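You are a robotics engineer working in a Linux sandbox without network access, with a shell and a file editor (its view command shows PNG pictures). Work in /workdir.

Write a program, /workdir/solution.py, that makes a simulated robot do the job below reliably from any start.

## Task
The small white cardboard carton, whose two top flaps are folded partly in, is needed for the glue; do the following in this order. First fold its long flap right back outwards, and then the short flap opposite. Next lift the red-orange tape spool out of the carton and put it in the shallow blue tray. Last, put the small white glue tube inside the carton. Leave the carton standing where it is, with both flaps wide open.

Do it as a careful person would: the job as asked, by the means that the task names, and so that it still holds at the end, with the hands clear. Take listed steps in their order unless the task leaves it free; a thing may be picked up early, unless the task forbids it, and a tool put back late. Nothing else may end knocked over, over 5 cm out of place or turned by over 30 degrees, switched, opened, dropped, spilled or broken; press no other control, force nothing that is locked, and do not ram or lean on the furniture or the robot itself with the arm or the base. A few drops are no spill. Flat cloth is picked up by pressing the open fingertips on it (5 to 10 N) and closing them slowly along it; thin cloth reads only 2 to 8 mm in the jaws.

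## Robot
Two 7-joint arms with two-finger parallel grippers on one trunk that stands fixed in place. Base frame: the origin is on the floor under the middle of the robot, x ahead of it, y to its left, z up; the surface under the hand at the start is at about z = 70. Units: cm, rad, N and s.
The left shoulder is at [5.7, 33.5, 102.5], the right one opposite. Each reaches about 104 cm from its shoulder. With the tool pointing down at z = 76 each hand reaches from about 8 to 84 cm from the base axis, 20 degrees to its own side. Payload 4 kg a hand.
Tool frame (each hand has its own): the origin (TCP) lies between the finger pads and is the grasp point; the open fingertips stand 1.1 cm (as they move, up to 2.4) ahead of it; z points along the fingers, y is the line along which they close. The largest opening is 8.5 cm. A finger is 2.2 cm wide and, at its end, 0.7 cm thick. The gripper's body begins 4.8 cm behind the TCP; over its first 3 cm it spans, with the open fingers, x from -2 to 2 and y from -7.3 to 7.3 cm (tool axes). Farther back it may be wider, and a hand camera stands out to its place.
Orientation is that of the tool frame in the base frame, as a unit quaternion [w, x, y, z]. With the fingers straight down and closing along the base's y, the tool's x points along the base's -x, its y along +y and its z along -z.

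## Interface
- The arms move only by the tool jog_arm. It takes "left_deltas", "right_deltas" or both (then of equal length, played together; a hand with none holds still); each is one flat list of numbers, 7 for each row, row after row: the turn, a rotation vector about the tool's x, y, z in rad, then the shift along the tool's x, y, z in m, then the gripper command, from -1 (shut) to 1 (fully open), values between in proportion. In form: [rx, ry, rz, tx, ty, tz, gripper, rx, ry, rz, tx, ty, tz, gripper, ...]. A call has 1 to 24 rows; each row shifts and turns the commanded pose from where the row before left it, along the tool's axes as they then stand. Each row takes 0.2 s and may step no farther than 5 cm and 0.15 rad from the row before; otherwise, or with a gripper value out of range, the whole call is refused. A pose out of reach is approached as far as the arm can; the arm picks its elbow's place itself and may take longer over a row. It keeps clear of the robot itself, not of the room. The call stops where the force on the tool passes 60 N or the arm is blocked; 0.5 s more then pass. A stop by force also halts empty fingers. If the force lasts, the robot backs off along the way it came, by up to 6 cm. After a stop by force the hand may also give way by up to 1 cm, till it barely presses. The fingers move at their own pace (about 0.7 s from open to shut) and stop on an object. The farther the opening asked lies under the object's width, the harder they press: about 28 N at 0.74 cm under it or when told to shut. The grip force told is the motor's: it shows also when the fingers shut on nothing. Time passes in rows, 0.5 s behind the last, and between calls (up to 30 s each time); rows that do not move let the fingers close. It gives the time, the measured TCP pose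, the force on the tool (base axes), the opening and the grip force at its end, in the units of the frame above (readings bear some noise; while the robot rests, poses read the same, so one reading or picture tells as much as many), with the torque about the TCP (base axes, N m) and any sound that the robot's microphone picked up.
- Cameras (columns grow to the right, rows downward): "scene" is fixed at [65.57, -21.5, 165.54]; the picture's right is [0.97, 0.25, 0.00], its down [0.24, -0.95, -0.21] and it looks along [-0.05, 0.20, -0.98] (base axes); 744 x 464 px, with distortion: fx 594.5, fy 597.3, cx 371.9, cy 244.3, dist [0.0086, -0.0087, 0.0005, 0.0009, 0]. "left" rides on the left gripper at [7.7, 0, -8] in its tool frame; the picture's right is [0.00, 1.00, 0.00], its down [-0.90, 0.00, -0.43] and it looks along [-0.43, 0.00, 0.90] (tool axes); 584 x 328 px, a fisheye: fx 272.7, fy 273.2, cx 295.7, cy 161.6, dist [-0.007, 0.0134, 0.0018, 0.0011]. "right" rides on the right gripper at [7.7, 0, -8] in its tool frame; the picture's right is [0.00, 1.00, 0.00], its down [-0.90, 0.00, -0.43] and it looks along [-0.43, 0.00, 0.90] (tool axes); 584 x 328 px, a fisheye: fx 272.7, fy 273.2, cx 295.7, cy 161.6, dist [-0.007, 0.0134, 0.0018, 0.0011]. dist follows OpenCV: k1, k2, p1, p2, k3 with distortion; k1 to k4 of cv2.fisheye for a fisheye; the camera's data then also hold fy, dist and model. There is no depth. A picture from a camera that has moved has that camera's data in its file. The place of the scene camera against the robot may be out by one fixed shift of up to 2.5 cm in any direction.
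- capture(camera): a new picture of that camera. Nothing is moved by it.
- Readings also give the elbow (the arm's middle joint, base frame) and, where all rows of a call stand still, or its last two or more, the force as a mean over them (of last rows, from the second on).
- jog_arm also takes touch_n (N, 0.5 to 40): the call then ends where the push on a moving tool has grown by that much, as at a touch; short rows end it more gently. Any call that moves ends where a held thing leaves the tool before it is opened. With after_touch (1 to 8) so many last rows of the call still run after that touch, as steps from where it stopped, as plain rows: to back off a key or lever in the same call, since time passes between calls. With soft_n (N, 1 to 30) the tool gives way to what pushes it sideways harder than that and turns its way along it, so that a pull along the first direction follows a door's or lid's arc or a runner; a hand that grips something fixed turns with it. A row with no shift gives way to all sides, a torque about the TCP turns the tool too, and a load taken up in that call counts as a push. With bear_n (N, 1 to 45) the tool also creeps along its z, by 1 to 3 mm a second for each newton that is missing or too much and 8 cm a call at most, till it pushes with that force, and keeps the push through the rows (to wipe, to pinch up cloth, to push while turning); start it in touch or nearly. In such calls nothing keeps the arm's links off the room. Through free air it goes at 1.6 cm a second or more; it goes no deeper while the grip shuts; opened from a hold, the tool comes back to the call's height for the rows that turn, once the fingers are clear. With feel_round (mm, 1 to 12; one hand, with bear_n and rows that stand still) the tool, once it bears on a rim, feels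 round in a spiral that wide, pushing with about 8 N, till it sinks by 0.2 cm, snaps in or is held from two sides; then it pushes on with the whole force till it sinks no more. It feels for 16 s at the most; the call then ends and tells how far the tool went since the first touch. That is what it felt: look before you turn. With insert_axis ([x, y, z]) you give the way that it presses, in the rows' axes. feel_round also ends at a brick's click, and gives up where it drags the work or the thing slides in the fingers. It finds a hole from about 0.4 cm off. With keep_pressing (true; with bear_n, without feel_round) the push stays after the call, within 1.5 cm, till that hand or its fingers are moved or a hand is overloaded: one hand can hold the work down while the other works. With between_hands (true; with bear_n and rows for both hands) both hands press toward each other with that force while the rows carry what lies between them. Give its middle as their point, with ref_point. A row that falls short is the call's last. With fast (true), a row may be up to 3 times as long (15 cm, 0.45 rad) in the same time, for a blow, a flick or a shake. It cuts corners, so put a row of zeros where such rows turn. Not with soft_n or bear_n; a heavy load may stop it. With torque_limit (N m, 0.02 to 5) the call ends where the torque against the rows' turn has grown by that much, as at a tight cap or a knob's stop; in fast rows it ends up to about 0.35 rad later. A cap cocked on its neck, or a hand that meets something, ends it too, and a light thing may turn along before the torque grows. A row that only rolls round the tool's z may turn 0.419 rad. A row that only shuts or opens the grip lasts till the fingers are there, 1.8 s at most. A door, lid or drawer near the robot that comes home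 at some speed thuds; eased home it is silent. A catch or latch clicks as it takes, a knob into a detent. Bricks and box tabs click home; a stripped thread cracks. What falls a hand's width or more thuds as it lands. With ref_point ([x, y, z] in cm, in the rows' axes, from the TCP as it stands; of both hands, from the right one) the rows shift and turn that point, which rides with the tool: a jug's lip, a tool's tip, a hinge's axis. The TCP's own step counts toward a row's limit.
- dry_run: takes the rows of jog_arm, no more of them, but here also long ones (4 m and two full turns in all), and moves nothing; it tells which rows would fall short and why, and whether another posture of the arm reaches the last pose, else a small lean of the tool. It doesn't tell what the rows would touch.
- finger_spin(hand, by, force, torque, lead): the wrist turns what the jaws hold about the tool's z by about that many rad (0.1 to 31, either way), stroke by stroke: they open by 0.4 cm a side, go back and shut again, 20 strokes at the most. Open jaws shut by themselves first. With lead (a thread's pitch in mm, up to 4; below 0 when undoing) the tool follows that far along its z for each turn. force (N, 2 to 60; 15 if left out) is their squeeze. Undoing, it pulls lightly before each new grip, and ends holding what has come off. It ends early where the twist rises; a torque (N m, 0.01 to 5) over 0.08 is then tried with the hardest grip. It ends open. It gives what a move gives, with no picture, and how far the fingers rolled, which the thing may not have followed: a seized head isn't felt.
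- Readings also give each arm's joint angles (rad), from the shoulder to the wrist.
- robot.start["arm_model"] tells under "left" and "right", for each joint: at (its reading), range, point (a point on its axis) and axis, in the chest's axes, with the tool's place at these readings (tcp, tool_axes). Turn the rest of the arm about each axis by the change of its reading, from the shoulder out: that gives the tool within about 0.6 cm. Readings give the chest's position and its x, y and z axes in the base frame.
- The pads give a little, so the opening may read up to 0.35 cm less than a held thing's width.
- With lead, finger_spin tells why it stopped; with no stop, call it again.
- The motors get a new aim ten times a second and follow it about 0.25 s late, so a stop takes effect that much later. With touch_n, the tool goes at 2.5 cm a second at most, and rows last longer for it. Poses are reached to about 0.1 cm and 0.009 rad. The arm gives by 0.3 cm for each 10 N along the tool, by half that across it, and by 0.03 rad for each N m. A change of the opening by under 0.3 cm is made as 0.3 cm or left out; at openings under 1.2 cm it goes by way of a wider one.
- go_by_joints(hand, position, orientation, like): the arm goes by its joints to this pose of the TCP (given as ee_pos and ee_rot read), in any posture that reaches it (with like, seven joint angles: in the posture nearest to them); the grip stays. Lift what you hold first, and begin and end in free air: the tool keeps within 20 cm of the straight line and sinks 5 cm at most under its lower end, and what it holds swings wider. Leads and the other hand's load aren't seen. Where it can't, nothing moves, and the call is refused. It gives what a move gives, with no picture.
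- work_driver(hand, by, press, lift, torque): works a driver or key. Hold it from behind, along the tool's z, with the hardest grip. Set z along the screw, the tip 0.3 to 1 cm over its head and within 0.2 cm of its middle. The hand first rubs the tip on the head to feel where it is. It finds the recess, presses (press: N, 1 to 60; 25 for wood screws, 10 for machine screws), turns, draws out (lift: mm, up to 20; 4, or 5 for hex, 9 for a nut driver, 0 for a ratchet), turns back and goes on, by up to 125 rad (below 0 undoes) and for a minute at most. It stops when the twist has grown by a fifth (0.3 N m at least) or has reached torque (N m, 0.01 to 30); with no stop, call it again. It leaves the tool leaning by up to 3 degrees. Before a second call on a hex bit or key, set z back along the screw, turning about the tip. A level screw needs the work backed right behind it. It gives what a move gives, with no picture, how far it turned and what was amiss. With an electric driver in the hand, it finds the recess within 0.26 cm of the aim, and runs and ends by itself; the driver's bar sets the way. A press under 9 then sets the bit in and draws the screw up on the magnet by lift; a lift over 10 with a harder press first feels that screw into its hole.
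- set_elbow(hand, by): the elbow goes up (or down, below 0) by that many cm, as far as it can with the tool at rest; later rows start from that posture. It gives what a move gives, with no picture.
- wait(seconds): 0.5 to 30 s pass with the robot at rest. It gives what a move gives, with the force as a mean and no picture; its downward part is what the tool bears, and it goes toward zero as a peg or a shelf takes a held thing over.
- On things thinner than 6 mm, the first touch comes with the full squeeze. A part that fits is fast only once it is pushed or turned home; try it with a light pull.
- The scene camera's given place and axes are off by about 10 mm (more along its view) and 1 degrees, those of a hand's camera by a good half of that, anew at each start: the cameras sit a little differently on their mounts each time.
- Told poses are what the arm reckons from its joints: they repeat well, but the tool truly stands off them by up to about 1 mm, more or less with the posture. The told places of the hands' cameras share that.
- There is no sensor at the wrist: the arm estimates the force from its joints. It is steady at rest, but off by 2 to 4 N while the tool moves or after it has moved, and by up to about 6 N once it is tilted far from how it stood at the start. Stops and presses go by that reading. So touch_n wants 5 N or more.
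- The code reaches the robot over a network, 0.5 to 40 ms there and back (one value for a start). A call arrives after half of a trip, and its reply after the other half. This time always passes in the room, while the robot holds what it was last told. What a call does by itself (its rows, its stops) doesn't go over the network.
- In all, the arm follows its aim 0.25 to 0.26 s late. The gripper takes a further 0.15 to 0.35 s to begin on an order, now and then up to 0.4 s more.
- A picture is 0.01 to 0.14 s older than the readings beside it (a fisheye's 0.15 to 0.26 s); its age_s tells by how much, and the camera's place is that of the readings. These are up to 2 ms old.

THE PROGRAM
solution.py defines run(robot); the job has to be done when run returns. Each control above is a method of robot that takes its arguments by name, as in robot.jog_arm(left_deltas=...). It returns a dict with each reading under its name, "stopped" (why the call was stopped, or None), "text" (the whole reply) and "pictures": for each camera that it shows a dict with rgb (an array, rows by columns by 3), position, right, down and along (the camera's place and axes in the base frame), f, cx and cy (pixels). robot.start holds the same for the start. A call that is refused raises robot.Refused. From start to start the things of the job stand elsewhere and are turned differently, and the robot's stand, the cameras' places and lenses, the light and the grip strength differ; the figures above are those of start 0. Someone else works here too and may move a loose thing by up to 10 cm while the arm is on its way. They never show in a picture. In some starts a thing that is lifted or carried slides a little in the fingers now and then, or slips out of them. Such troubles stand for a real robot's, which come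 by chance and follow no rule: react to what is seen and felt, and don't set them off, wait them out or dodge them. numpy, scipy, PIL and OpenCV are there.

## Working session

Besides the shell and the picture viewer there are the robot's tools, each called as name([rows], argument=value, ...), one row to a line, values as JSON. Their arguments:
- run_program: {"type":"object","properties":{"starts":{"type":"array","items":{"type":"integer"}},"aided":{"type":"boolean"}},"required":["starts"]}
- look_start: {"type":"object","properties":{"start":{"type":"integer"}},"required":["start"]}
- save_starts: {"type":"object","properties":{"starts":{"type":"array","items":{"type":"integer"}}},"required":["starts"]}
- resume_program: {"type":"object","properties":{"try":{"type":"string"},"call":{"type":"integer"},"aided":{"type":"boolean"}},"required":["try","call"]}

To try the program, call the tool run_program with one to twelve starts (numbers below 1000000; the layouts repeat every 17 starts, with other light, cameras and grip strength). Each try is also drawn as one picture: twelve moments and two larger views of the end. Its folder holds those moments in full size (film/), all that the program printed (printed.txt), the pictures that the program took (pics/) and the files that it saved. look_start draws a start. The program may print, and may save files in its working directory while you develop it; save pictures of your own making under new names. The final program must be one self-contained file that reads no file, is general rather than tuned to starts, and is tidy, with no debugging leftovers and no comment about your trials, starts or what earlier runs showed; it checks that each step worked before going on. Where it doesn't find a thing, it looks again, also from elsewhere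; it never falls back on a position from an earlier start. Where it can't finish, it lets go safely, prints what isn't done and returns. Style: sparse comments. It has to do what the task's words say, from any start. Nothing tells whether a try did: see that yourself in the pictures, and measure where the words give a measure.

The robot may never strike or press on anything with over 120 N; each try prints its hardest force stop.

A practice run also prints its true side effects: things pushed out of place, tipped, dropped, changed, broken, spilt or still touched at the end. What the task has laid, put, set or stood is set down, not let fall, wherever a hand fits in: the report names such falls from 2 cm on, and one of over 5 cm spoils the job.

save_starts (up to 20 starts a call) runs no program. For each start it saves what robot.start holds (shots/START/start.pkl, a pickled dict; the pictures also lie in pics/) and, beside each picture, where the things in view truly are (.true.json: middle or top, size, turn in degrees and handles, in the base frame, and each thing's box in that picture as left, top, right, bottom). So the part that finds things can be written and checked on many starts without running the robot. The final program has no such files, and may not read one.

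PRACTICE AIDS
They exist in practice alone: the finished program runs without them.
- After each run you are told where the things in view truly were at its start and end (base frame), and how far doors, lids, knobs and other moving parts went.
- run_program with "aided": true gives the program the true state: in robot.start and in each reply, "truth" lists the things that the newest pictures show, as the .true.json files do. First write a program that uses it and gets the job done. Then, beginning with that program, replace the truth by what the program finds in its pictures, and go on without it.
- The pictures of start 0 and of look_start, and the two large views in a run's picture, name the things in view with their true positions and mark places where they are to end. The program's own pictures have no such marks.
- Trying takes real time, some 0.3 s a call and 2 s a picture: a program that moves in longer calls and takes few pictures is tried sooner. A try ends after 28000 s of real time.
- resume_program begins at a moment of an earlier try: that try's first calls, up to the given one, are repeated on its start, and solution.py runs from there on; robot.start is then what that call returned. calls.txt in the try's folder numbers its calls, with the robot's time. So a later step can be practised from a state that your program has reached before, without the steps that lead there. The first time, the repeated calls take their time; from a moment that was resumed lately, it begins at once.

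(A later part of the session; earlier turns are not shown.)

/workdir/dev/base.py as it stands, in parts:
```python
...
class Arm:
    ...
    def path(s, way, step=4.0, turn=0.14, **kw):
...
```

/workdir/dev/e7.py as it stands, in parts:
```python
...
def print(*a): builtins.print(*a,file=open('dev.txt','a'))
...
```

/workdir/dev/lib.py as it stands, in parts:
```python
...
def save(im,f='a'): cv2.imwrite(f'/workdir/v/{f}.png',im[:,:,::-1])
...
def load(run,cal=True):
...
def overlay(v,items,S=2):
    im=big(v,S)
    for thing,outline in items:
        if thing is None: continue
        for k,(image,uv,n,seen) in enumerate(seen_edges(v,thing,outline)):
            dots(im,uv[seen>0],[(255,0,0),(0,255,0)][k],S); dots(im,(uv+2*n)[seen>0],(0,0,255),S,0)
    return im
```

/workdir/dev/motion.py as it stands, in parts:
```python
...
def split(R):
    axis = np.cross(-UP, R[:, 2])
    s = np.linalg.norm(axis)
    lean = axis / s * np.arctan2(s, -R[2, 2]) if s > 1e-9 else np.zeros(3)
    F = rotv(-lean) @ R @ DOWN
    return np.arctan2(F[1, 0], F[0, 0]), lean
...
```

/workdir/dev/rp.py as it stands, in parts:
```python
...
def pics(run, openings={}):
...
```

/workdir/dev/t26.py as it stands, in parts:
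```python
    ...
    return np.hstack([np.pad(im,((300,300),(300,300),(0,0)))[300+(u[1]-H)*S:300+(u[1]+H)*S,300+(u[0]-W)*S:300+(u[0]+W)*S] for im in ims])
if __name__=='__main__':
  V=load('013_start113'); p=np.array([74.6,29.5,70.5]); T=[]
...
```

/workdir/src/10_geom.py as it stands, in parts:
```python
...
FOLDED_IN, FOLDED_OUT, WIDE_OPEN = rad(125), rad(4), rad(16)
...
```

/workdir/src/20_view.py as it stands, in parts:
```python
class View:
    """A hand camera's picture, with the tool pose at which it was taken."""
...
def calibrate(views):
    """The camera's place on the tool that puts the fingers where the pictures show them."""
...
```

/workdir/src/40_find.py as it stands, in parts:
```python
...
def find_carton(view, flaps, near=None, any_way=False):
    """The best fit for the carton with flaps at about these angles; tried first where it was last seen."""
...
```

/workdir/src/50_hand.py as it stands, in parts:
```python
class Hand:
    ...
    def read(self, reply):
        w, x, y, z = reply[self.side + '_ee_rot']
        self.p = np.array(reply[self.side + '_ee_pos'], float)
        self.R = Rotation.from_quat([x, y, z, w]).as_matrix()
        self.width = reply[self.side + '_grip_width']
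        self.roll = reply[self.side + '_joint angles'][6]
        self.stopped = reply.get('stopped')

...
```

run_program(starts=[5201,5202,5203,5204,5205,5206,5207,5208,5209,5210,5211,5212])

```text
start 5201: the program ran to its end; ended at 154 s after 92 calls; force stops 0; side effects: none; picture: runs/045_start5201/film.png
truly, at the start (base frame, cm): white box lid middle [68.0, -4.3, 76.8], turned to 125.0 degrees (shut 175.0, open 0.0); white box flap middle [68.0, -6.4, 75.9], turned to -125.0 degrees (shut -170.0, open 0.0); orange tape spool middle [68.0, -5.0, 71.4], turned -90.0 degrees; board tray top [52.7, -38.1, 70.2], turned -142.0 degrees; white glue tube middle [54.8, 36.7, 70.5], turned 91.0 degrees; white card box middle [68.0, -5.0, 72.1], turned 0.0 degrees; blue board tray middle [52.7, -38.1, 71.2], turned -142.0 degrees; empty red can middle [76.6, 40.4, 76.8], turned -132.0 degrees; narrow charger lead tip middle [79.3, -49.3, 70.3], turned 179.0 degrees
truly, at the end (base frame, cm): white box lid middle [68.0, 0.6, 74.2], turned to 1.8 degrees (shut 175.0, open 0.0); white box flap middle [68.1, -9.6, 74.2], turned to -2.4 degrees (shut -170.0, open 0.0); orange tape spool middle [53.1, -38.1, 71.5], turned -90.0 degrees; board tray top [52.7, -38.1, 70.2], turned -142.0 degrees; white glue tube middle [68.1, -5.1, 70.6], turned -180.0 degrees; white card box middle [68.1, -5.1, 72.1], turned 0.0 degrees; blue board tray middle [52.7, -38.1, 71.2], turned -142.0 degrees; grey scrap tray middle [51.3, -70.2, 71.2], turned -90.0 degrees; empty red can middle [76.6, 40.4, 76.8], turned -132.0 degrees; steel alcohol dish middle [63.2, -65.2, 71.6], turned -90.0 degrees
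truly, parts that move: white box lid turns from 175 (shut) to 0 (open) degrees: 125 at the start, 1.8 to 125 on the way, 1.8 at the end; white box flap turns from -170 (shut) to 0 (open) degrees: -125 at the start, -125 to -2.4 on the way, -2.4 at the end; pliers handle turns from 0 (shut) to 38 (open) degrees: 0 at the start, 0 to 0 on the way, 0 at the end
The job is done.

start 5202: the program ran to its end; ended at 207 s after 118 calls; force stops 0; side effects: none; picture: runs/045_start5202/film.png
truly, at the start (base frame, cm): white box lid middle [73.0, -4.3, 76.8], turned to 125.0 degrees (shut 175.0, open 0.0); white box flap middle [73.0, -6.4, 75.9], turned to -125.0 degrees (shut -170.0, open 0.0); orange tape spool middle [73.0, -5.0, 71.4], turned -90.0 degrees; board tray top [71.9, -19.3, 70.2], turned 15.0 degrees; white glue tube middle [66.3, 31.3, 70.5], turned -103.0 degrees; white card box middle [73.0, -5.0, 72.1], turned 0.0 degrees; blue board tray middle [71.9, -19.3, 71.2], turned 15.0 degrees
truly, at the end (base frame, cm): white box lid middle [73.0, 0.6, 74.3], turned to 3.2 degrees (shut 175.0, open 0.0); white box flap middle [73.0, -9.5, 74.2], turned to -2.8 degrees (shut -170.0, open 0.0); orange tape spool middle [71.9, -19.7, 71.5], turned -90.0 degrees; board tray top [71.9, -19.3, 70.2], turned 15.0 degrees; white glue tube middle [73.3, -4.7, 70.6], turned 174.0 degrees; white card box middle [73.0, -5.0, 72.1], turned 0.0 degrees; grey scrap tray middle [56.3, -70.2, 71.2], turned -90.0 degrees; steel alcohol dish middle [68.2, -65.2, 71.6], turned -90.0 degrees
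truly, parts that move: white box lid turns from 175 (shut) to 0 (open) degrees: 125 at the start, 3.2 to 125 on the way, 3.2 at the end; white box flap turns from -170 (shut) to 0 (open) degrees: -125 at the start, -125 to -2.8 on the way, -2.8 at the end; pliers handle turns from 0 (shut) to 38 (open) degrees: 0 at the start, 0 to 0 on the way, 0 at the end; foil tape tail turns from 0 (shut) to 100 (open) degrees: -0.2 at the start, -0.2 to -0.2 on the way, -0.2 at the end; foil tape tail turns from 0 (shut) to 100 (open) degrees: -0.2 at the start, -0.2 to -0.2 on the way, -0.2 at the end; foil tape tail turns from 0 (shut) to 100 (open) degrees: 0.2 at the start, 0.2 to 0.2 on the way, 0.2 at the end; curved tweezers arm turns from 0 (shut) to 4 (open) degrees: -0 at the start, -0 to -0 on the way, -0 at the end
The job is done.

start 5203: the program ran to its end; ended at 141 s after 85 calls; force stops 0; side effects: none; picture: runs/045_start5203/film.png
truly, at the start (base frame, cm): white box lid middle [78.0, 5.7, 76.8], turned to 125.0 degrees (shut 175.0, open 0.0); white box flap middle [78.0, 3.6, 75.9], turned to -125.0 degrees (shut -170.0, open 0.0); orange tape spool middle [78.0, 5.0, 71.4], turned -90.0 degrees; board tray top [62.6, -37.2, 70.2], turned -67.0 degrees; white glue tube middle [68.4, 20.6, 70.5], turned 166.0 degrees; white card box middle [78.0, 5.0, 72.1], turned 0.0 degrees; blue board tray middle [62.6, -37.2, 71.2], turned -67.0 degrees
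truly, at the end (base frame, cm): white box lid middle [77.9, 10.7, 74.2], turned to 1.3 degrees (shut 175.0, open 0.0); white box flap middle [77.9, 0.5, 74.2], turned to -2.2 degrees (shut -170.0, open 0.0); orange tape spool middle [61.6, -34.4, 71.5], turned -51.0 degrees; board tray top [62.6, -37.2, 70.2], turned -67.0 degrees; white glue tube middle [78.1, 4.9, 70.6], turned -180.0 degrees; white card box middle [77.9, 5.0, 72.1], turned 0.0 degrees; blue board tray middle [62.6, -37.2, 71.2], turned -67.0 degrees; grey scrap tray middle [61.3, -60.2, 71.2], turned -90.0 degrees; steel alcohol dish middle [73.2, -55.2, 71.6], turned -90.0 degrees
truly, parts that move: white box lid turns from 175 (shut) to 0 (open) degrees: 125 at the start, 1.3 to 125 on the way, 1.3 at the end; white box flap turns from -170 (shut) to 0 (open) degrees: -125 at the start, -125 to -2.2 on the way, -2.2 at the end; pliers handle turns from 0 (shut) to 38 (open) degrees: 0 at the start, 0 to 0 on the way, 0 at the end; foil tape tail turns from 0 (shut) to 100 (open) degrees: -0.2 at the start, -0.2 to -0.2 on the way, -0.2 at the end; foil tape tail turns from 0 (shut) to 100 (open) degrees: 0.2 at the start, 0.2 to 0.2 on the way, 0.2 at the end; curved tweezers arm turns from 0 (shut) to 4 (open) degrees: -0 at the start, -0 to -0 on the way, -0 at the end; foil tape tail turns from 0 (shut) to 100 (open) degrees: -0.2 at the start, -0.2 to -0.2 on the way, -0.2 at the end
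The job is done.

start 5204: the program ran to its end; ended at 163 s after 101 calls; force stops 0; side effects: none; picture: runs/045_start5204/film.png
truly, at the start (base frame, cm): white box lid middle [73.0, -4.3, 76.8], turned to 125.0 degrees (shut 175.0, open 0.0); white box flap middle [73.0, -6.4, 75.9], turned to -125.0 degrees (shut -170.0, open 0.0); orange tape spool middle [73.0, -5.0, 71.4], turned -90.0 degrees; board tray top [73.2, -33.8, 70.2], turned 113.0 degrees; white glue tube middle [57.3, 21.2, 70.5], turned -19.0 degrees; white card box middle [73.0, -5.0, 72.1], turned 0.0 degrees; blue board tray middle [73.2, -33.8, 71.2], turned 113.0 degrees; empty red can middle [81.6, 40.4, 76.8], turned -132.0 degrees
truly, at the end (base frame, cm): white box lid middle [73.1, 0.6, 74.1], turned to -0.0 degrees (shut 175.0, open 0.0); white box flap middle [73.0, -9.6, 74.2], turned to -0.6 degrees (shut -170.0, open 0.0); orange tape spool middle [73.5, -34.1, 71.5], turned -91.0 degrees; board tray top [73.2, -33.8, 70.2], turned 113.0 degrees; white glue tube middle [73.1, -5.1, 70.6], turned -2.0 degrees; white card box middle [73.1, -5.1, 72.1], turned 0.0 degrees; grey scrap tray middle [56.3, -70.2, 71.2], turned -90.0 degrees; blue board tray middle [73.2, -33.8, 71.2], turned 113.0 degrees; steel alcohol dish middle [68.2, -65.2, 71.6], turned -90.0 degrees; empty red can middle [81.6, 40.4, 76.8], turned -132.0 degrees
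truly, parts that move: white box lid turns from 175 (shut) to 0 (open) degrees: 125 at the start, 0 to 125 on the way, -0 at the end; white box flap turns from -170 (shut) to 0 (open) degrees: -125 at the start, -125 to -0.6 on the way, -0.6 at the end; pliers handle turns from 0 (shut) to 38 (open) degrees: 0 at the start, 0 to 0 on the way, 0 at the end; foil tape tail turns from 0 (shut) to 100 (open) degrees: -0.2 at the start, -0.2 to -0.2 on the way, -0.2 at the end; foil tape tail turns from 0 (shut) to 100 (open) degrees: -0.2 at the start, -0.2 to -0.2 on the way, -0.2 at the end; foil tape tail turns from 0 (shut) to 100 (open) degrees: 0.2 at the start, 0.2 to 0.2 on the way, 0.2 at the end; curved tweezers arm turns from 0 (shut) to 4 (open) degrees: -0 at the start, -0 to -0 on the way, -0 at the end
The job is done.

start 5205: the program ran to its end; ended at 142 s after 90 calls; force stops 0; side effects: none; picture: runs/045_start5205/film.png
truly, at the start (base frame, cm): white box lid middle [73.0, 0.7, 76.8], turned to 125.0 degrees (shut 175.0, open 0.0); white box flap middle [73.0, -1.4, 75.9], turned to -125.0 degrees (shut -170.0, open 0.0); orange tape spool middle [73.0, 0.0, 71.4], turned -90.0 degrees; board tray top [70.4, -19.2, 70.2], turned -171.0 degrees; white glue tube middle [73.1, 27.2, 70.5], turned 59.0 degrees; white card box middle [73.0, 0.0, 72.1], turned 0.0 degrees; blue board tray middle [70.4, -19.2, 71.2], turned -171.0 degrees
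truly, at the end (base frame, cm): white box lid middle [73.0, 5.5, 74.2], turned to 2.0 degrees (shut 175.0, open 0.0); white box flap middle [72.9, -4.7, 74.1], turned to 0.0 degrees (shut -170.0, open 0.0); orange tape spool middle [70.4, -19.5, 71.5], turned -168.0 degrees; board tray top [70.4, -19.2, 70.2], turned -171.0 degrees; white glue tube middle [72.9, -0.1, 70.6], turned -2.0 degrees; white card box middle [73.0, -0.1, 72.1], turned 0.0 degrees; grey scrap tray middle [56.3, -65.2, 71.2], turned -90.0 degrees; steel alcohol dish middle [68.2, -60.2, 71.6], turned -90.0 degrees
truly, parts that move: white box lid turns from 175 (shut) to 0 (open) degrees: 125 at the start, 2 to 125 on the way, 2 at the end; white box flap turns from -170 (shut) to 0 (open) degrees: -125 at the start, -125 to 0 on the way, 0 at the end
The job is done.

start 5206: the program ran to its end; ended at 184 s after 121 calls; force stops 0; side effects: none; picture: runs/045_start5206/film.png
truly, at the start (base frame, cm): white box lid middle [73.0, 0.7, 76.8], turned to 125.0 degrees (shut 175.0, open 0.0); white box flap middle [73.0, -1.4, 75.9], turned to -125.0 degrees (shut -170.0, open 0.0); orange tape spool middle [73.0, 0.0, 71.4], turned -90.0 degrees; board tray top [58.5, -13.9, 70.2], turned 175.0 degrees; white glue tube middle [57.9, 40.6, 70.5], turned 124.0 degrees; white card box middle [73.0, 0.0, 72.1], turned 0.0 degrees; blue board tray middle [58.5, -13.9, 71.2], turned 175.0 degrees
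truly, at the end (base frame, cm): white box lid middle [73.1, 5.6, 74.3], turned to 2.4 degrees (shut 175.0, open 0.0); white box flap middle [73.1, -4.6, 74.2], turned to -1.7 degrees (shut -170.0, open 0.0); orange tape spool middle [58.5, -14.0, 71.5], turned -88.0 degrees; board tray top [58.5, -13.9, 70.2], turned 175.0 degrees; white glue tube middle [73.5, 0.0, 70.6], turned 178.0 degrees; white card box middle [73.1, -0.1, 72.1], turned 0.0 degrees; grey scrap tray middle [56.3, -65.2, 71.2], turned -90.0 degrees; steel alcohol dish middle [68.2, -60.2, 71.6], turned -90.0 degrees; blue board tray middle [58.5, -13.9, 71.2], turned 175.0 degrees
truly, parts that move: white box lid turns from 175 (shut) to 0 (open) degrees: 125 at the start, 2.4 to 125 on the way, 2.4 at the end; white box flap turns from -170 (shut) to 0 (open) degrees: -125 at the start, -125 to -1.7 on the way, -1.7 at the end
The job is done.

start 5207: the program ran to its end; ended at 146 s after 91 calls; force stops 0; side effects: none; picture: runs/045_start5207/film.png
truly, at the start (base frame, cm): white box lid middle [73.0, 5.7, 76.8], turned to 125.0 degrees (shut 175.0, open 0.0); white box flap middle [73.0, 3.6, 75.9], turned to -125.0 degrees (shut -170.0, open 0.0); orange tape spool middle [73.0, 5.0, 71.4], turned -90.0 degrees; board tray top [74.2, -18.8, 70.2], turned 60.0 degrees; white glue tube middle [60.6, 45.8, 70.5], turned -52.0 degrees; white card box middle [73.0, 5.0, 72.1], turned 0.0 degrees; blue board tray middle [74.2, -18.8, 71.2], turned 60.0 degrees
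truly, at the end (base frame, cm): white box lid middle [73.0, 10.6, 74.2], turned to 1.8 degrees (shut 175.0, open 0.0); white box flap middle [73.0, 0.4, 74.2], turned to -0.6 degrees (shut -170.0, open 0.0); orange tape spool middle [73.8, -18.6, 71.5], turned -168.0 degrees; board tray top [74.2, -18.8, 70.2], turned 60.0 degrees; white glue tube middle [72.9, 5.0, 70.6], turned -1.0 degrees; white card box middle [73.0, 4.9, 72.1], turned 0.0 degrees; grey scrap tray middle [56.3, -60.2, 71.2], turned -90.0 degrees; steel alcohol dish middle [68.2, -55.2, 71.6], turned -90.0 degrees; sponge middle [68.0, -65.8, 71.6]
truly, parts that move: white box lid turns from 175 (shut) to 0 (open) degrees: 125 at the start, 1.8 to 125 on the way, 1.8 at the end; white box flap turns from -170 (shut) to 0 (open) degrees: -125 at the start, -125 to -0.6 on the way, -0.6 at the end; pliers handle turns from 0 (shut) to 38 (open) degrees: 0 at the start, 0 to 0 on the way, 0 at the end; foil tape tail turns from 0 (shut) to 100 (open) degrees: -0.2 at the start, -0.2 to -0.2 on the way, -0.2 at the end; curved tweezers arm turns from 0 (shut) to 4 (open) degrees: -0 at the start, -0 to -0 on the way, -0 at the end
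The job is done.

start 5208: the program ran to its end; ended at 157 s after 100 calls; force stops 0; side effects: none; picture: runs/045_start5208/film.png
truly, at the start (base frame, cm): white box lid middle [73.0, -4.3, 76.8], turned to 125.0 degrees (shut 175.0, open 0.0); white box flap middle [73.0, -6.4, 75.9], turned to -125.0 degrees (shut -170.0, open 0.0); orange tape spool middle [73.0, -5.0, 71.4], turned -90.0 degrees; board tray top [62.8, -38.5, 70.2], turned 17.0 degrees; white glue tube middle [59.0, 12.3, 70.5], turned 14.0 degrees; white card box middle [73.0, -5.0, 72.1], turned 0.0 degrees; blue board tray middle [62.8, -38.5, 71.2], turned 17.0 degrees
truly, at the end (base frame, cm): white box lid middle [73.0, 0.6, 74.3], turned to 3.6 degrees (shut 175.0, open 0.0); white box flap middle [72.9, -9.5, 74.2], turned to -1.0 degrees (shut -170.0, open 0.0); orange tape spool middle [63.0, -38.5, 71.5], turned -90.0 degrees; board tray top [62.8, -38.5, 70.2], turned 17.0 degrees; white glue tube middle [72.8, -5.0, 70.6], turned 0.0 degrees; white card box middle [72.9, -5.0, 72.1], turned 0.0 degrees; blue board tray middle [62.8, -38.5, 71.2], turned 17.0 degrees; grey scrap tray middle [56.3, -70.2, 71.2], turned -90.0 degrees; steel alcohol dish middle [68.2, -65.2, 71.6], turned -90.0 degrees
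truly, parts that move: white box lid turns from 175 (shut) to 0 (open) degrees: 125 at the start, 3.6 to 125 on the way, 3.6 at the end; white box flap turns from -170 (shut) to 0 (open) degrees: -125 at the start, -125 to -1 on the way, -1 at the end; pliers handle turns from 0 (shut) to 38 (open) degrees: 0 at the start, 0 to 0 on the way, 0 at the end
The job is done.

start 5209: the program ran to its end; ended at 165 s after 100 calls; force stops 0; side effects: none; picture: runs/045_start5209/film.png
truly, at the start (base frame, cm): white box lid middle [73.0, 5.7, 76.8], turned to 125.0 degrees (shut 175.0, open 0.0); white box flap middle [73.0, 3.6, 75.9], turned to -125.0 degrees (shut -170.0, open 0.0); orange tape spool middle [73.0, 5.0, 71.4], turned -90.0 degrees; board tray top [65.6, -12.0, 70.2], turned 95.0 degrees; white glue tube middle [66.1, 6.2, 70.5], turned 74.0 degrees; white card box middle [73.0, 5.0, 72.1], turned 0.0 degrees; blue board tray middle [65.6, -12.0, 71.2], turned 95.0 degrees
truly, at the end (base frame, cm): white box lid middle [73.0, 10.6, 74.3], turned to 2.8 degrees (shut 175.0, open 0.0); white box flap middle [73.1, 0.5, 74.2], turned to -2.4 degrees (shut -170.0, open 0.0); orange tape spool middle [65.4, -12.6, 71.5], turned -161.0 degrees; board tray top [65.6, -12.0, 70.2], turned 95.0 degrees; white glue tube middle [73.2, 4.9, 70.6], turned -179.0 degrees; white card box middle [73.1, 5.0, 72.1], turned 0.0 degrees; grey scrap tray middle [56.3, -60.2, 71.2], turned -90.0 degrees; steel alcohol dish middle [68.2, -55.2, 71.6], turned -90.0 degrees; sponge middle [68.0, -65.8, 71.6]; blue phone cover middle [57.5, -74.5, 71.1], turned 0.0 degrees
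truly, parts that move: white box lid turns from 175 (shut) to 0 (open) degrees: 125 at the start, 2.8 to 125 on the way, 2.8 at the end; white box flap turns from -170 (shut) to 0 (open) degrees: -125 at the start, -125 to -2.4 on the way, -2.4 at the end
The job is done.

start 5210: the program ran to its end; ended at 133 s after 88 calls; force stops 0; side effects: none; picture: runs/045_start5210/film.png
truly, at the start (base frame, cm): white box lid middle [68.0, 0.7, 76.8], turned to 125.0 degrees (shut 175.0, open 0.0); white box flap middle [68.0, -1.4, 75.9], turned to -125.0 degrees (shut -170.0, open 0.0); orange tape spool middle [68.0, 0.0, 71.4], turned -90.0 degrees; board tray top [69.2, -30.8, 70.2], turned 153.0 degrees; white glue tube middle [52.0, 22.7, 70.5], turned -29.0 degrees; white card box middle [68.0, 0.0, 72.1], turned 0.0 degrees; blue board tray middle [69.2, -30.8, 71.2], turned 153.0 degrees; narrow charger lead tip middle [79.3, -44.3, 70.3], turned 179.0 degrees; empty red can middle [76.6, 45.4, 76.8], turned -132.0 degrees
truly, at the end (base frame, cm): white box lid middle [68.1, 5.6, 74.3], turned to 2.7 degrees (shut 175.0, open 0.0); white box flap middle [68.1, -4.5, 74.2], turned to -2.8 degrees (shut -170.0, open 0.0); orange tape spool middle [69.1, -31.0, 71.5], turned -90.0 degrees; board tray top [69.2, -30.8, 70.2], turned 153.0 degrees; white glue tube middle [68.1, -0.1, 70.6], turned 2.0 degrees; white card box middle [68.1, 0.0, 72.1], turned 0.0 degrees; grey scrap tray middle [51.3, -65.2, 71.2], turned -90.0 degrees; steel alcohol dish middle [63.2, -60.2, 71.6], turned -90.0 degrees; blue board tray middle [69.2, -30.8, 71.2], turned 153.0 degrees; empty red can middle [76.6, 45.4, 76.8], turned -132.0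 degrees; sponge middle [63.0, -70.8, 71.6]
truly, parts that move: white box lid turns from 175 (shut) to 0 (open) degrees: 125 at the start, 2.7 to 125 on the way, 2.7 at the end; white box flap turns from -170 (shut) to 0 (open) degrees: -125 at the start, -125 to -2.8 on the way, -2.8 at the end; pliers handle turns from 0 (shut) to 38 (open) degrees: 0 at the start, 0 to 0 on the way, 0 at the end
The job is done.

start 5211: the program ran to its end; ended at 40 s after 19 calls; force stops 0; side effects: none; picture: runs/045_start5211/film.png
truly, at the start (base frame, cm): white box lid middle [68.0, -4.3, 76.8], turned to 125.0 degrees (shut 175.0, open 0.0); white box flap middle [68.0, -6.4, 75.9], turned to -125.0 degrees (shut -170.0, open 0.0); orange tape spool middle [68.0, -5.0, 71.4], turned -90.0 degrees; board tray top [52.5, -31.1, 70.2], turned 122.0 degrees; white glue tube middle [49.8, 25.6, 70.5], turned -15.0 degrees; white card box middle [68.0, -5.0, 72.1], turned 0.0 degrees; blue board tray middle [52.5, -31.1, 71.2], turned 122.0 degrees; empty red can middle [76.6, 40.4, 76.8], turned -132.0 degrees
truly, at the end (base frame, cm): white box lid middle [68.0, -4.3, 76.8], turned to 125.0 degrees (shut 175.0, open 0.0); white box flap middle [68.0, -6.4, 75.9], turned to -125.0 degrees (shut -170.0, open 0.0); board tray top [52.5, -31.1, 70.2], turned 122.0 degrees; white glue tube middle [49.8, 25.6, 70.5], turned -15.0 degrees; white card box middle [68.0, -5.0, 72.1], turned 0.0 degrees; blue board tray middle [52.5, -31.1, 71.2], turned 122.0 degrees; grey scrap tray middle [51.3, -70.2, 71.2], turned -90.0 degrees; empty red can middle [76.6, 40.4, 76.8], turned -132.0 degrees; steel alcohol dish middle [63.2, -65.2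, 71.6], turned -90.0 degrees
truly, parts that move: white box lid turns from 175 (shut) to 0 (open) degrees: 125 at the start, 125 to 125 on the way, 125 at the end; white box flap turns from -170 (shut) to 0 (open) degrees: -125 at the start, -125 to -125 on the way, -125 at the end
Stopped: the left hand cannot get to [88. 39. 80.]. Not done: folding back the long flap; folding back the short flap; putting the spool in the tray; putting the glue tube in the carton; checking that both flaps are still wide open.

start 5212: the program ran to its end; ended at 141 s after 91 calls; force stops 0; side effects: none; picture: runs/045_start5212/film.png
truly, at the start (base frame, cm): white box lid middle [73.0, 0.7, 76.8], turned to 125.0 degrees (shut 175.0, open 0.0); white box flap middle [73.0, -1.4, 75.9], turned to -125.0 degrees (shut -170.0, open 0.0); orange tape spool middle [73.0, 0.0, 71.4], turned -90.0 degrees; board tray top [65.7, -31.3, 70.2], turned 131.0 degrees; white glue tube middle [62.6, 6.4, 70.5], turned -134.0 degrees; white card box middle [73.0, 0.0, 72.1], turned 0.0 degrees; blue board tray middle [65.7, -31.3, 71.2], turned 131.0 degrees
truly, at the end (base frame, cm): white box lid middle [73.0, 5.6, 74.3], turned to 2.3 degrees (shut 175.0, open 0.0); white box flap middle [73.0, -4.6, 74.2], turned to -1.1 degrees (shut -170.0, open 0.0); orange tape spool middle [65.4, -31.5, 71.5], turned -177.0 degrees; board tray top [65.7, -31.3, 70.2], turned 131.0 degrees; white glue tube middle [73.2, -0.1, 70.6], turned -179.0 degrees; white card box middle [73.0, -0.1, 72.1], turned 0.0 degrees; blue board tray middle [65.7, -31.3, 71.2], turned 131.0 degrees; grey scrap tray middle [56.3, -65.2, 71.2], turned -90.0 degrees; steel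 alcohol dish middle [68.2, -60.2, 71.6], turned -90.0 degrees
truly, parts that move: white box lid turns from 175 (shut) to 0 (open) degrees: 125 at the start, 2.3 to 125 on the way, 2.3 at the end; white box flap turns from -170 (shut) to 0 (open) degrees: -125 at the start, -125 to -1.1 on the way, -1.1 at the end; pliers handle turns from 0 (shut) to 38 (open) degrees: 0 at the start, 0 to 0 on the way, 0 at the end
The job is done.
```

```bash
cd /workdir && ls runs/045_start5211/pics; cat runs/045_start5211/calls.txt; cat dev/rp.py; cat dev/lib.py | head -60
```

```text
000_left.json
000_left.png
000_right.json
000_right.png
000_scene.json
000_scene.png
005_left.json
005_left.png
010_right.json
010_right.png
015_left.json
015_left.png
1 5.5 s jog_arm
2 6.2 s jog_arm
3 7.2 s wait
4 7.2 s capture
5 13.0 s jog_arm
6 13.7 s jog_arm
7 14.7 s wait
8 14.7 s capture
9 20.5 s jog_arm
10 22.2 s jog_arm
11 23.2 s wait
12 23.2 s capture
13 27.3 s jog_arm
14 28.3 s jog_arm
15 30.0 s jog_arm
16 31.3 s go_by_joints
17 33.6 s jog_arm
18 35.2 s jog_arm
19 39.8 s jog_arm
exec(open('/workdir/dev/lib.py').read())
from PIL import Image
def pics(run, openings={}):
    out=[]; fv={'left':[],'right':[]}; mount={}
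    for f in sorted(glob.glob(f'/workdir/runs/{run}/pics/*.json')):
        n=os.path.basename(f)[:-5]
        if n.startswith('000') or 'scene' in n: continue
        s=n.split('_')[1]
        pic=json.load(open(f)); pic['rgb']=np.array(Image.open(f[:-5]+'.png').convert('RGB'))
        A=np.array([pic[k] for k in('right','down','along')]).T
        t=np.arctan2(.4326,.9016)
        M=np.array([[0,1,0],[-np.cos(t),0,-np.sin(t)],[-np.sin(t),0,np.cos(t)]]).T
        R=Rotation.from_matrix(A@M.T).as_matrix(); tcp=np.array(pic['position'])-R@np.array([7.7,0,-8])
        pic['position']=np.array(pic['position'])
        v=View(pic,tcp,R,openings.get(n,8.5)); v.rgb=pic['rgb']; v.n=n; v.side=s
        if n not in openings and len(fv[s])<2:
            fv[s].append(v); mount[s]=calibrate(fv[s])
        v.mount=mount[s]; out.append(v)
    return {v.n:v for v in out}
import glob,pickle,json,os
_src=''.join(open(f).read() for f in sorted(glob.glob('/workdir/src/*.py')))
exec(compile(_src,'sol','exec'))
np.set_printoptions(precision=3,suppress=True,linewidth=200)
def qm(q): return Rotation.from_quat([*q[1:],q[0]]).as_matrix()
def startview(s,h):
    st=pickle.load(open(f'/workdir/shots/{s}/start.pkl','rb'))
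    v=View(st['pictures'][h],np.array(st[h+'_ee_pos']),qm(st[h+'_ee_rot']),st[h+'_grip_width']); v.rgb=st['pictures'][h]['rgb']
    return v
def big(v,S=3,g=0.7): return np.ascontiguousarray(cv2.resize((255*(v.rgb/255.)**g).astype(np.uint8),None,fx=S,fy=S,interpolation=cv2.INTER_CUBIC))
def dots(im,uv,col,S=3,r=1):
    for p in np.reshape(uv,(-1,2)):
        if np.all(np.abs(p)<5000): cv2.circle(im,tuple(int(x) for x in np.round((p+.5)*S-.5)),r,col,-1)
def save(im,f='a'): cv2.imwrite(f'/workdir/v/{f}.png',im[:,:,::-1])
def tru(e,name):
    t=e['truth']
    if isinstance(t,dict): t=t.get('things',t)
    for x in t or []:
        if x['name']==name: return x
def load(run,cal=True):
    log=pickle.load(open(f'/workdir/runs/{run}/log.pkl','rb')); out=[]
    cf=f'/workdir/runs/{run}/mounts.pkl'
    cache=pickle.load(open(cf,'rb')) if os.path.exists(cf) and cal!='redo' else None
    fv={'left':[],'right':[]}; mount={}; told={}; ms=[]
    for k,e in enumerate(log):
        s=e['side']; r=e['reply']
        v=View(e['pic'],np.array(r[s+'_ee_pos']),qm(r[s+'_ee_rot']),min(8.5,r[s+'_grip_width']))
        v.rgb=e['pic']['rgb']; v.e=e; v.tag=e['tag']; v.side=s; v.run=run; v.k=k; v.told=v.mount
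        if cache: v.mount=cache[k]
        elif cal:
            told.setdefault(s,v.mount)
            if v.opening>8.35 and len(fv[s])<5:
                fv[s].append(v); mount[s]=calibrate(fv[s])
            v.mount=mount[s]
        ms.append(v.mount); out.append(v)
    if cal and not cache: pickle.dump(ms,open(cf,'wb'))
    return out
RUNS=sorted(p.split('/')[-2] for p in glob.glob('/workdir/runs/*/log.pkl'))

def tcarton(v):
    b,l,f=(tru(v.e,n) for n in('white card box','white box lid','white box flap'))
    if b is None: return None
    return Thing(at_height(b['centre'],0),turn(rad(b['yaw'])*UP),rad([l['now'] if l else 2.,-f['now'] if f else (125. if v.tag in('survey','shut','shut_end','half') else 2.)]),b['centre'][2]-72.1)
def overlay(v,items,S=2):
    im=big(v,S)
    for thing,outline in items:
        if thing is None: continue
        for k,(image,uv,n,seen) in enumerate(seen_edges(v,thing,outline)):
            dots(im,uv[seen>0],[(255,0,0),(0,255,0)][k],S); dots(im,(uv+2*n)[seen>0],(0,0,255),S,0)
    return im
```

View /workdir/runs/045_start5211/film.png

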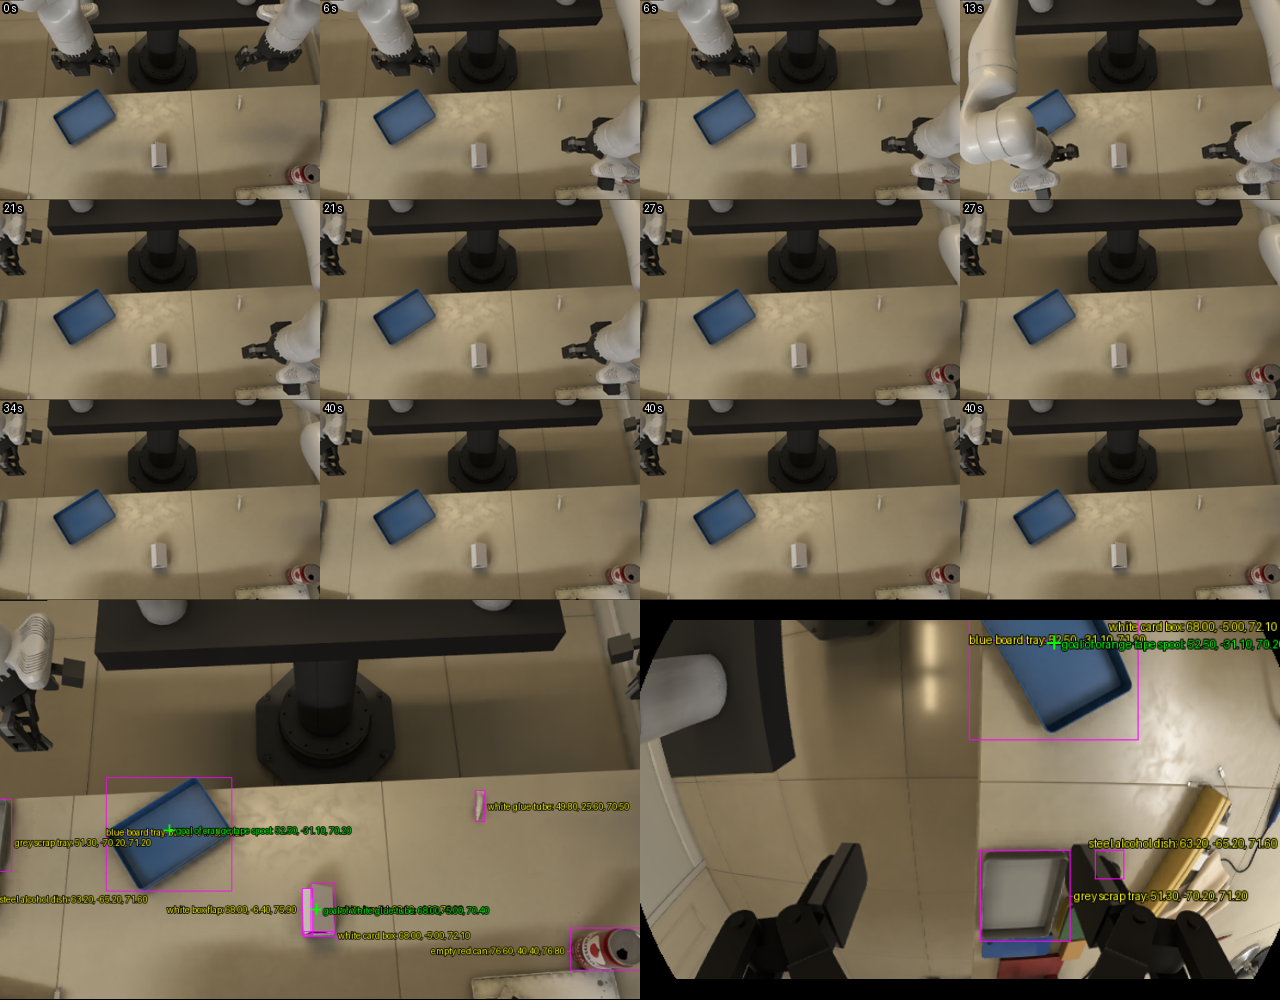

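```bash
cd /workdir && cat > /tmp/a.py <<'E'
exec(open('/workdir/dev/rp.py').read())
V=pics('045_start5211')
ims=[]
fl=np.array([FOLDED_IN]*2)
hint=None
for n,v in V.items():
    print(n,v.tcp,v.mount-v.told)
    c=find_carton(v,fl,any_way=True)
    print('  ',c.p,np.degrees(c.yaw),np.degrees(c.flaps),c.match)
    if n=='005_left': hint=c
    if n=='015_left':
        c=find_carton(v,fl,hint,any_way=True); print('  near',c.p,np.degrees(c.yaw),np.degrees(c.flaps),c.match)
    ims.append(overlay(v,[(c,carton_outline)]))
save(np.vstack(ims))
E
python3 /tmp/a.py
```

```text
005_left [71.953 22.027 97.968] [ 0.085 -0.125 -1.085  0.001 -0.002  0.01 ]
   [83.47  37.335 70.   ] -178.36398892373305 [126.163 125.142] 0.9075950475839468
010_right [ 71.94  -22.059  98.01 ] [-0.189 -0.117 -0.436  0.002  0.003 -0.004]
   [68.149 -5.011 70.   ] 1.0797545240560569 [122.124 123.579] 0.9
015_left [81.101 37.306 87.724] [ 0.084 -0.104 -1.087  0.002 -0.002  0.011]
   [67.425 69.289 70.   ] -156.2028128149319 [124.963 125.   ] 0.4531358450897469
  near [83.124 39.347 70.   ] 89.91433236568311 [157.554 136.022] 0.588749899793027
```

View /workdir/v/a.png

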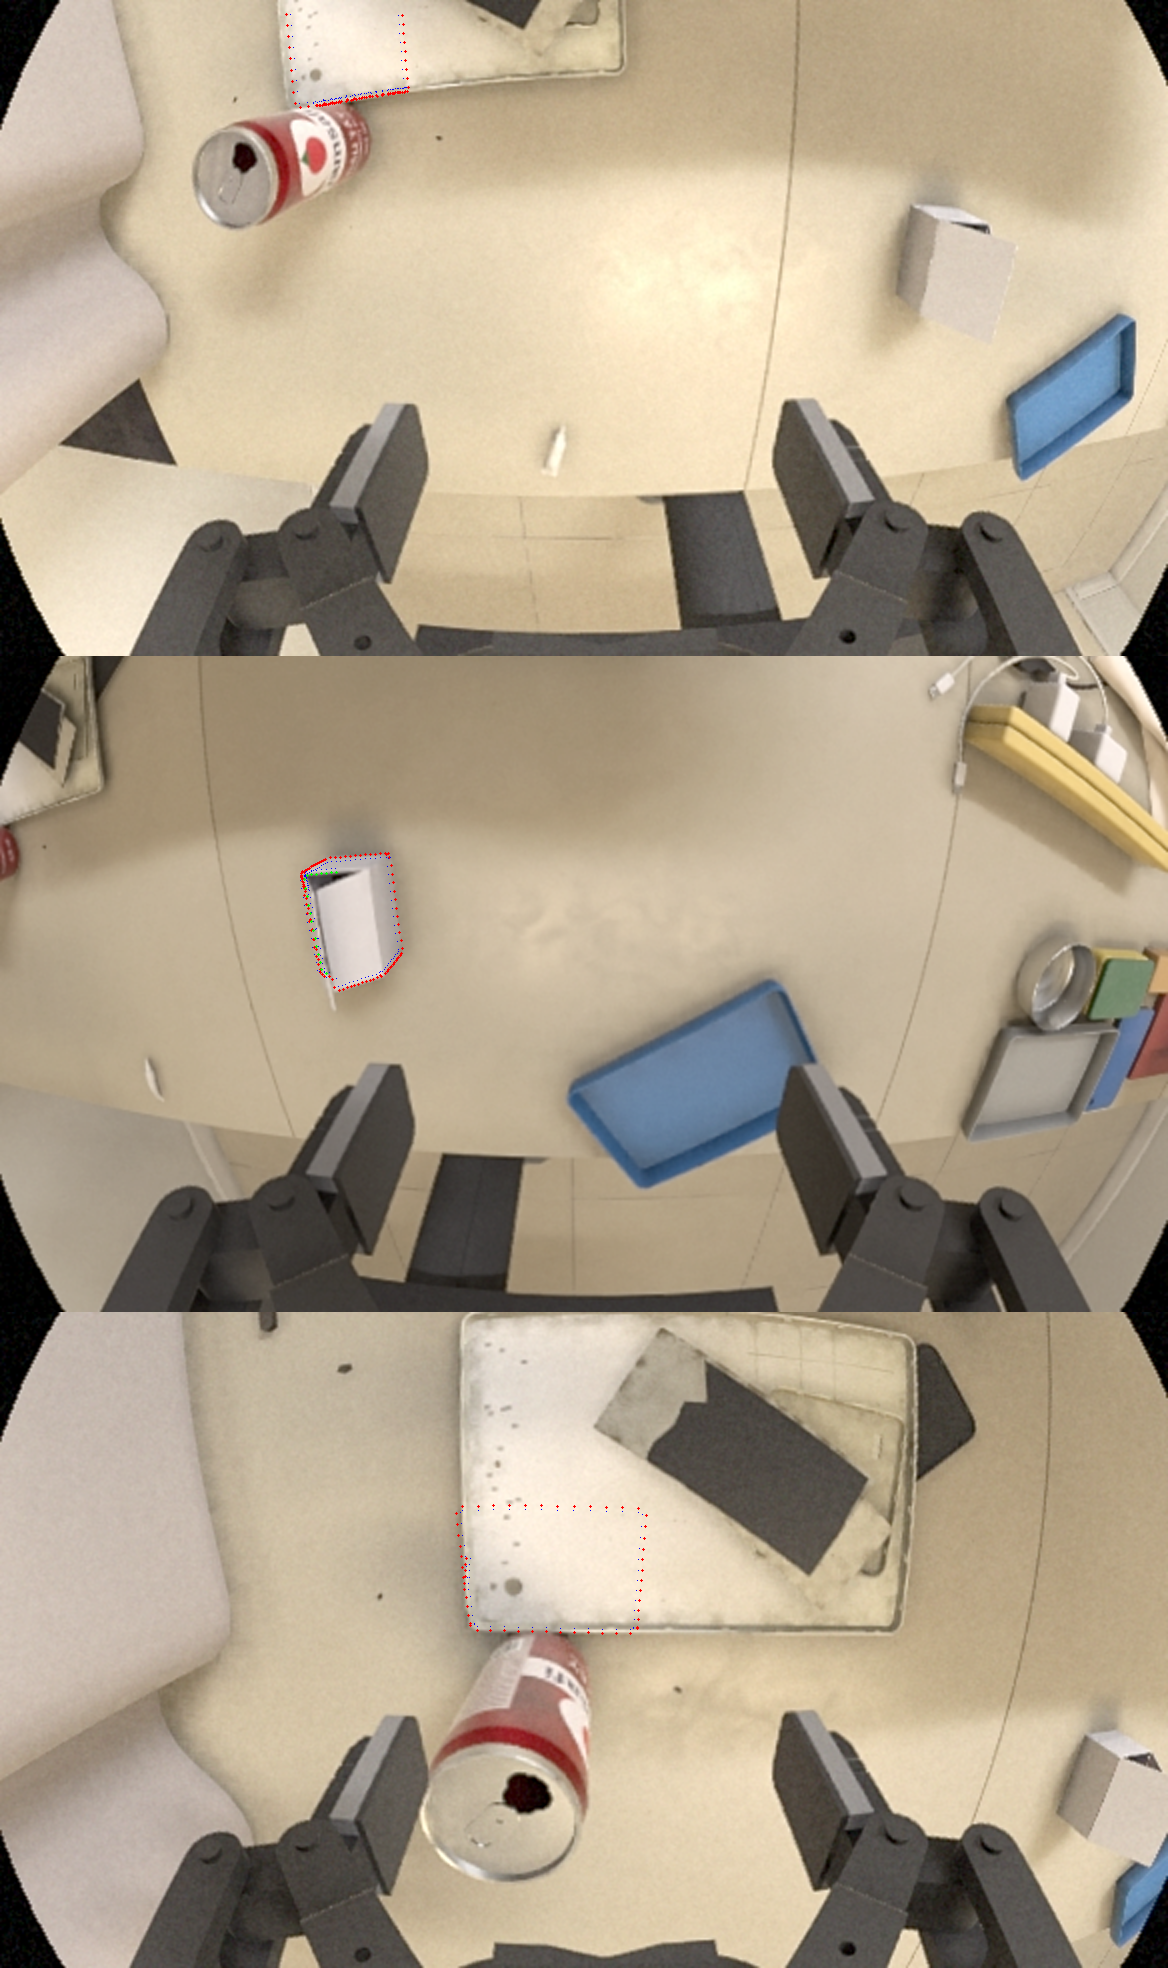

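```bash
cd /workdir && ls runs | sed 's/_start.*//' | uniq -c | tr '\n' ';'; echo; grep -h -A1 "search_carton/search/look_closely" runs/*/dev.txt | grep find_carton | sed -E 's/.* m ([0-9.]+).*/\1/' | sort -n | awk '{a[NR]=$1} END{print NR; for(i=1;i<=25;i++) printf a[i]" "; print ""}'; ls dev; du -sh runs; df -h . | tail -1
```

```text
      1 002;      1 003;      1 004;      1 005;      1 006;      1 007;      2 010;      8 011;      3 012;     12 013;      3 014;      4 015;      3 016;      4 017;      3 018;      3 019;      1 020;      1 021;      1 022;      1 023;      1 024;      1 025;      1 026;     12 027;     12 028;      1 029;     12 030;      1 031;      6 032;      6 033;     12 034;     12 035;      6 036;     12 037;     12 038;      2 039;      2 040;      2 041;      1 042;      1 043;     12 044;     12 045;
123
0.43 0.52 0.56 0.86 0.88 0.89 0.89 0.90 0.90 0.90 0.90 0.91 0.92 0.92 0.92 0.92 0.92 0.92 0.92 0.93 0.93 0.94 0.94 0.94 0.94 
at.py
base.py
br.sh
cam.py
ch.py
crop.py
d0.py
d1.py
drop.py
e1.py
e2.py
e3.py
e4.py
e5.py
e6.py
e7.py
ev_hint.py
ev_hint2.py
ev_shade.py
fe.py
lib.py
mont.py
motion.py
res.py
rim.py
rp.py
show.py
solution_035.py
solution_038.py
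solution_044.py
src_bak1
src_bak2
src_bak3
src_bak4
t1.py
t10.py
t11.py
t12.py
t13.py
t14.py
t15.py
t16.py
t17.py
t18.py
t19.py
t2.py
t20.py
t21.py
t22.py
t23.py
t24.py
t25.py
t26.py
t27.py
t28.py
t29.py
t3.py
t30.py
t31.py
t32.py
t33.py
t34.py
t4.py
t5.py
t6.py
t7.py
t8.py
t9.py
tail.sh
tr.py
trayoff.py
wrap.py
3.4G	runs
/dev/vda        252G  5.0G   77G   7% /
```

```bash
cd /workdir && grep -B3 -A3 "search_carton/search/look_closely" runs/*/dev.txt | grep -B4 -A3 -E "find_carton.* m 0\.(43|52|56) " | cut -c1-170 | head -50
cat > /tmp/b.py <<'E'
exec(open('/workdir/dev/rp.py').read())
import sys, re
from multiprocessing import Pool
def first3(run):
    out=[]; fv={'left':[],'right':[]}
    fs=[f for f in sorted(glob.glob(f'/workdir/runs/{run}/pics/*.json')) if not os.path.basename(f).startswith('000') and 'scene' not in f][:3]
    for f in fs:
        n=os.path.basename(f)[:-5]; s=n.split('_')[1]
        pic=json.load(open(f)); pic['rgb']=np.array(Image.open(f[:-5]+'.png').convert('RGB'))
        A=np.array([pic[k] for k in('right','down','along')]).T
        t=np.arctan2(.4326,.9016)
        M=np.array([[0,1,0],[-np.cos(t),0,-np.sin(t)],[-np.sin(t),0,np.cos(t)]]).T
        R=Rotation.from_matrix(A@M.T).as_matrix(); tcp=np.array(pic['position'])-R@np.array([7.7,0,-8])
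        pic['position']=np.array(pic['position'])
        v=View(pic,tcp,R,8.5); fv[s].append(v); v.mount=calibrate(fv[s]); v.n=n; out.append(v)
    return out
def one(run):
    try:
        V=first3(run); fl=np.array([FOLDED_IN]*2)
        H=[find_carton(v,fl,any_way=True) for v in V[:2]]
        h=max(H,key=lambda c:c.match)
        c=find_carton(V[2],fl,h,any_way=True)
        return run,[(x.p[:2].round(1).tolist(),round(float(x.match),2)) for x in H+[c]],round(V[2].tcp[2])
    except Exception as e: return run,repr(e)
if __name__=='__main__':
    runs=[r for r in sorted(os.listdir('/workdir/runs')) if r[:3] in ('013','027','028','030','034','035','037','038','044','045')]
    with Pool(2) as p:
        for r in p.imap(one,runs): print(*r,flush=True)
E
OMP_NUM_THREADS=1 timeout 560 python3 /tmp/b.py > /tmp/b.txt; wc -l /tmp/b.txt
```

```text
runs/013_start111/dev.txt-LOOK 1 call 8 14.6 right survey [ 71.99 -22.04  98.06]
runs/013_start111/dev.txt-     find_tray [ 53. -31.  70.] yaw 120 tilt 0 m 1.00
runs/013_start111/dev.txt-     find_carton [83.66 37.59 70.  ] yaw -179 tilt 0 m 0.87 flaps [125. 125.]
runs/013_start111/dev.txt:LOOK 2 call 12 22.0 left search_carton/search/look_closely [81.39 37.48 87.87]
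runs/013_start111/dev.txt-     find_carton [83.25 39.2  70.  ] yaw 90 tilt 0 m 0.56 flaps [158. 136.]
runs/013_start111/dev.txt-     find_carton [68.14 -4.88 70.  ] yaw -2 tilt 0 m 0.96 flaps [126. 124.]
runs/013_start111/dev.txt:LOOK 3 call 16 32.9 right search_carton/search/look_closely [68.2  -4.93 87.83]
runs/013_start111/dev.txt-     find_carton [67.98 -4.95 70.  ] yaw -0 tilt 0 m 0.99 flaps [126. 125.]
--
runs/013_start113/dev.txt-LOOK 1 call 8 14.7 right survey [ 71.99 -21.98  98.11]
runs/013_start113/dev.txt-     find_tray [ 62.  -19.5  70. ] yaw 120 tilt 0 m 1.00
runs/013_start113/dev.txt-     find_carton [83.46 41.42 70.  ] yaw -179 tilt 0 m 0.90 flaps [125. 125.]
runs/013_start113/dev.txt:LOOK 2 call 12 22.3 left search_carton/search/look_closely [81.12 41.17 87.83]
runs/013_start113/dev.txt-     find_carton [81.16 67.36 70.  ] yaw -159 tilt 0 m 0.43 flaps [ 80. 140.]
runs/013_start113/dev.txt-     find_carton [68.1   0.07 70.  ] yaw 4 tilt 0 m 0.89 flaps [129. 124.]
runs/013_start113/dev.txt:LOOK 3 call 16 34.3 right search_carton/search/look_closely [68.11  0.   88.02]
runs/013_start113/dev.txt-     find_carton [68.01 -0.01 70.  ] yaw 0 tilt 0 m 1.00 flaps [126. 125.]
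--
runs/014_start113/dev.txt-     find_tray [ 62.  -19.5  70. ] yaw 120 tilt 0 m 1.00
runs/014_start113/dev.txt-     find_carton [83.46 41.42 70.  ] yaw -179 tilt 0 m 0.90 flaps [125. 125.]
runs/014_start113/dev.txt-     find_carton [68.1   0.07 70.  ] yaw 4 tilt 0 m 0.89 flaps [129. 124.]
runs/014_start113/dev.txt:LOOK 2 call 12 22.6 left search_carton/search/look_closely [81.17 41.19 87.86]
runs/014_start113/dev.txt-     find_carton [74.62 47.33 70.  ] yaw -37 tilt 0 m 0.52 flaps [157.  94.]
runs/014_start113/dev.txt:LOOK 3 call 16 32.5 right search_carton/search/look_closely [68.17  0.03 88.01]
runs/014_start113/dev.txt-     find_carton [68.01  0.02 70.  ] yaw -0 tilt 0 m 1.00 flaps [126. 125.]
runs/014_start113/dev.txt-LOOK 4 call 20 38.7 right fold [67.84 -2.93 83.71]
120 /tmp/b.txt
```

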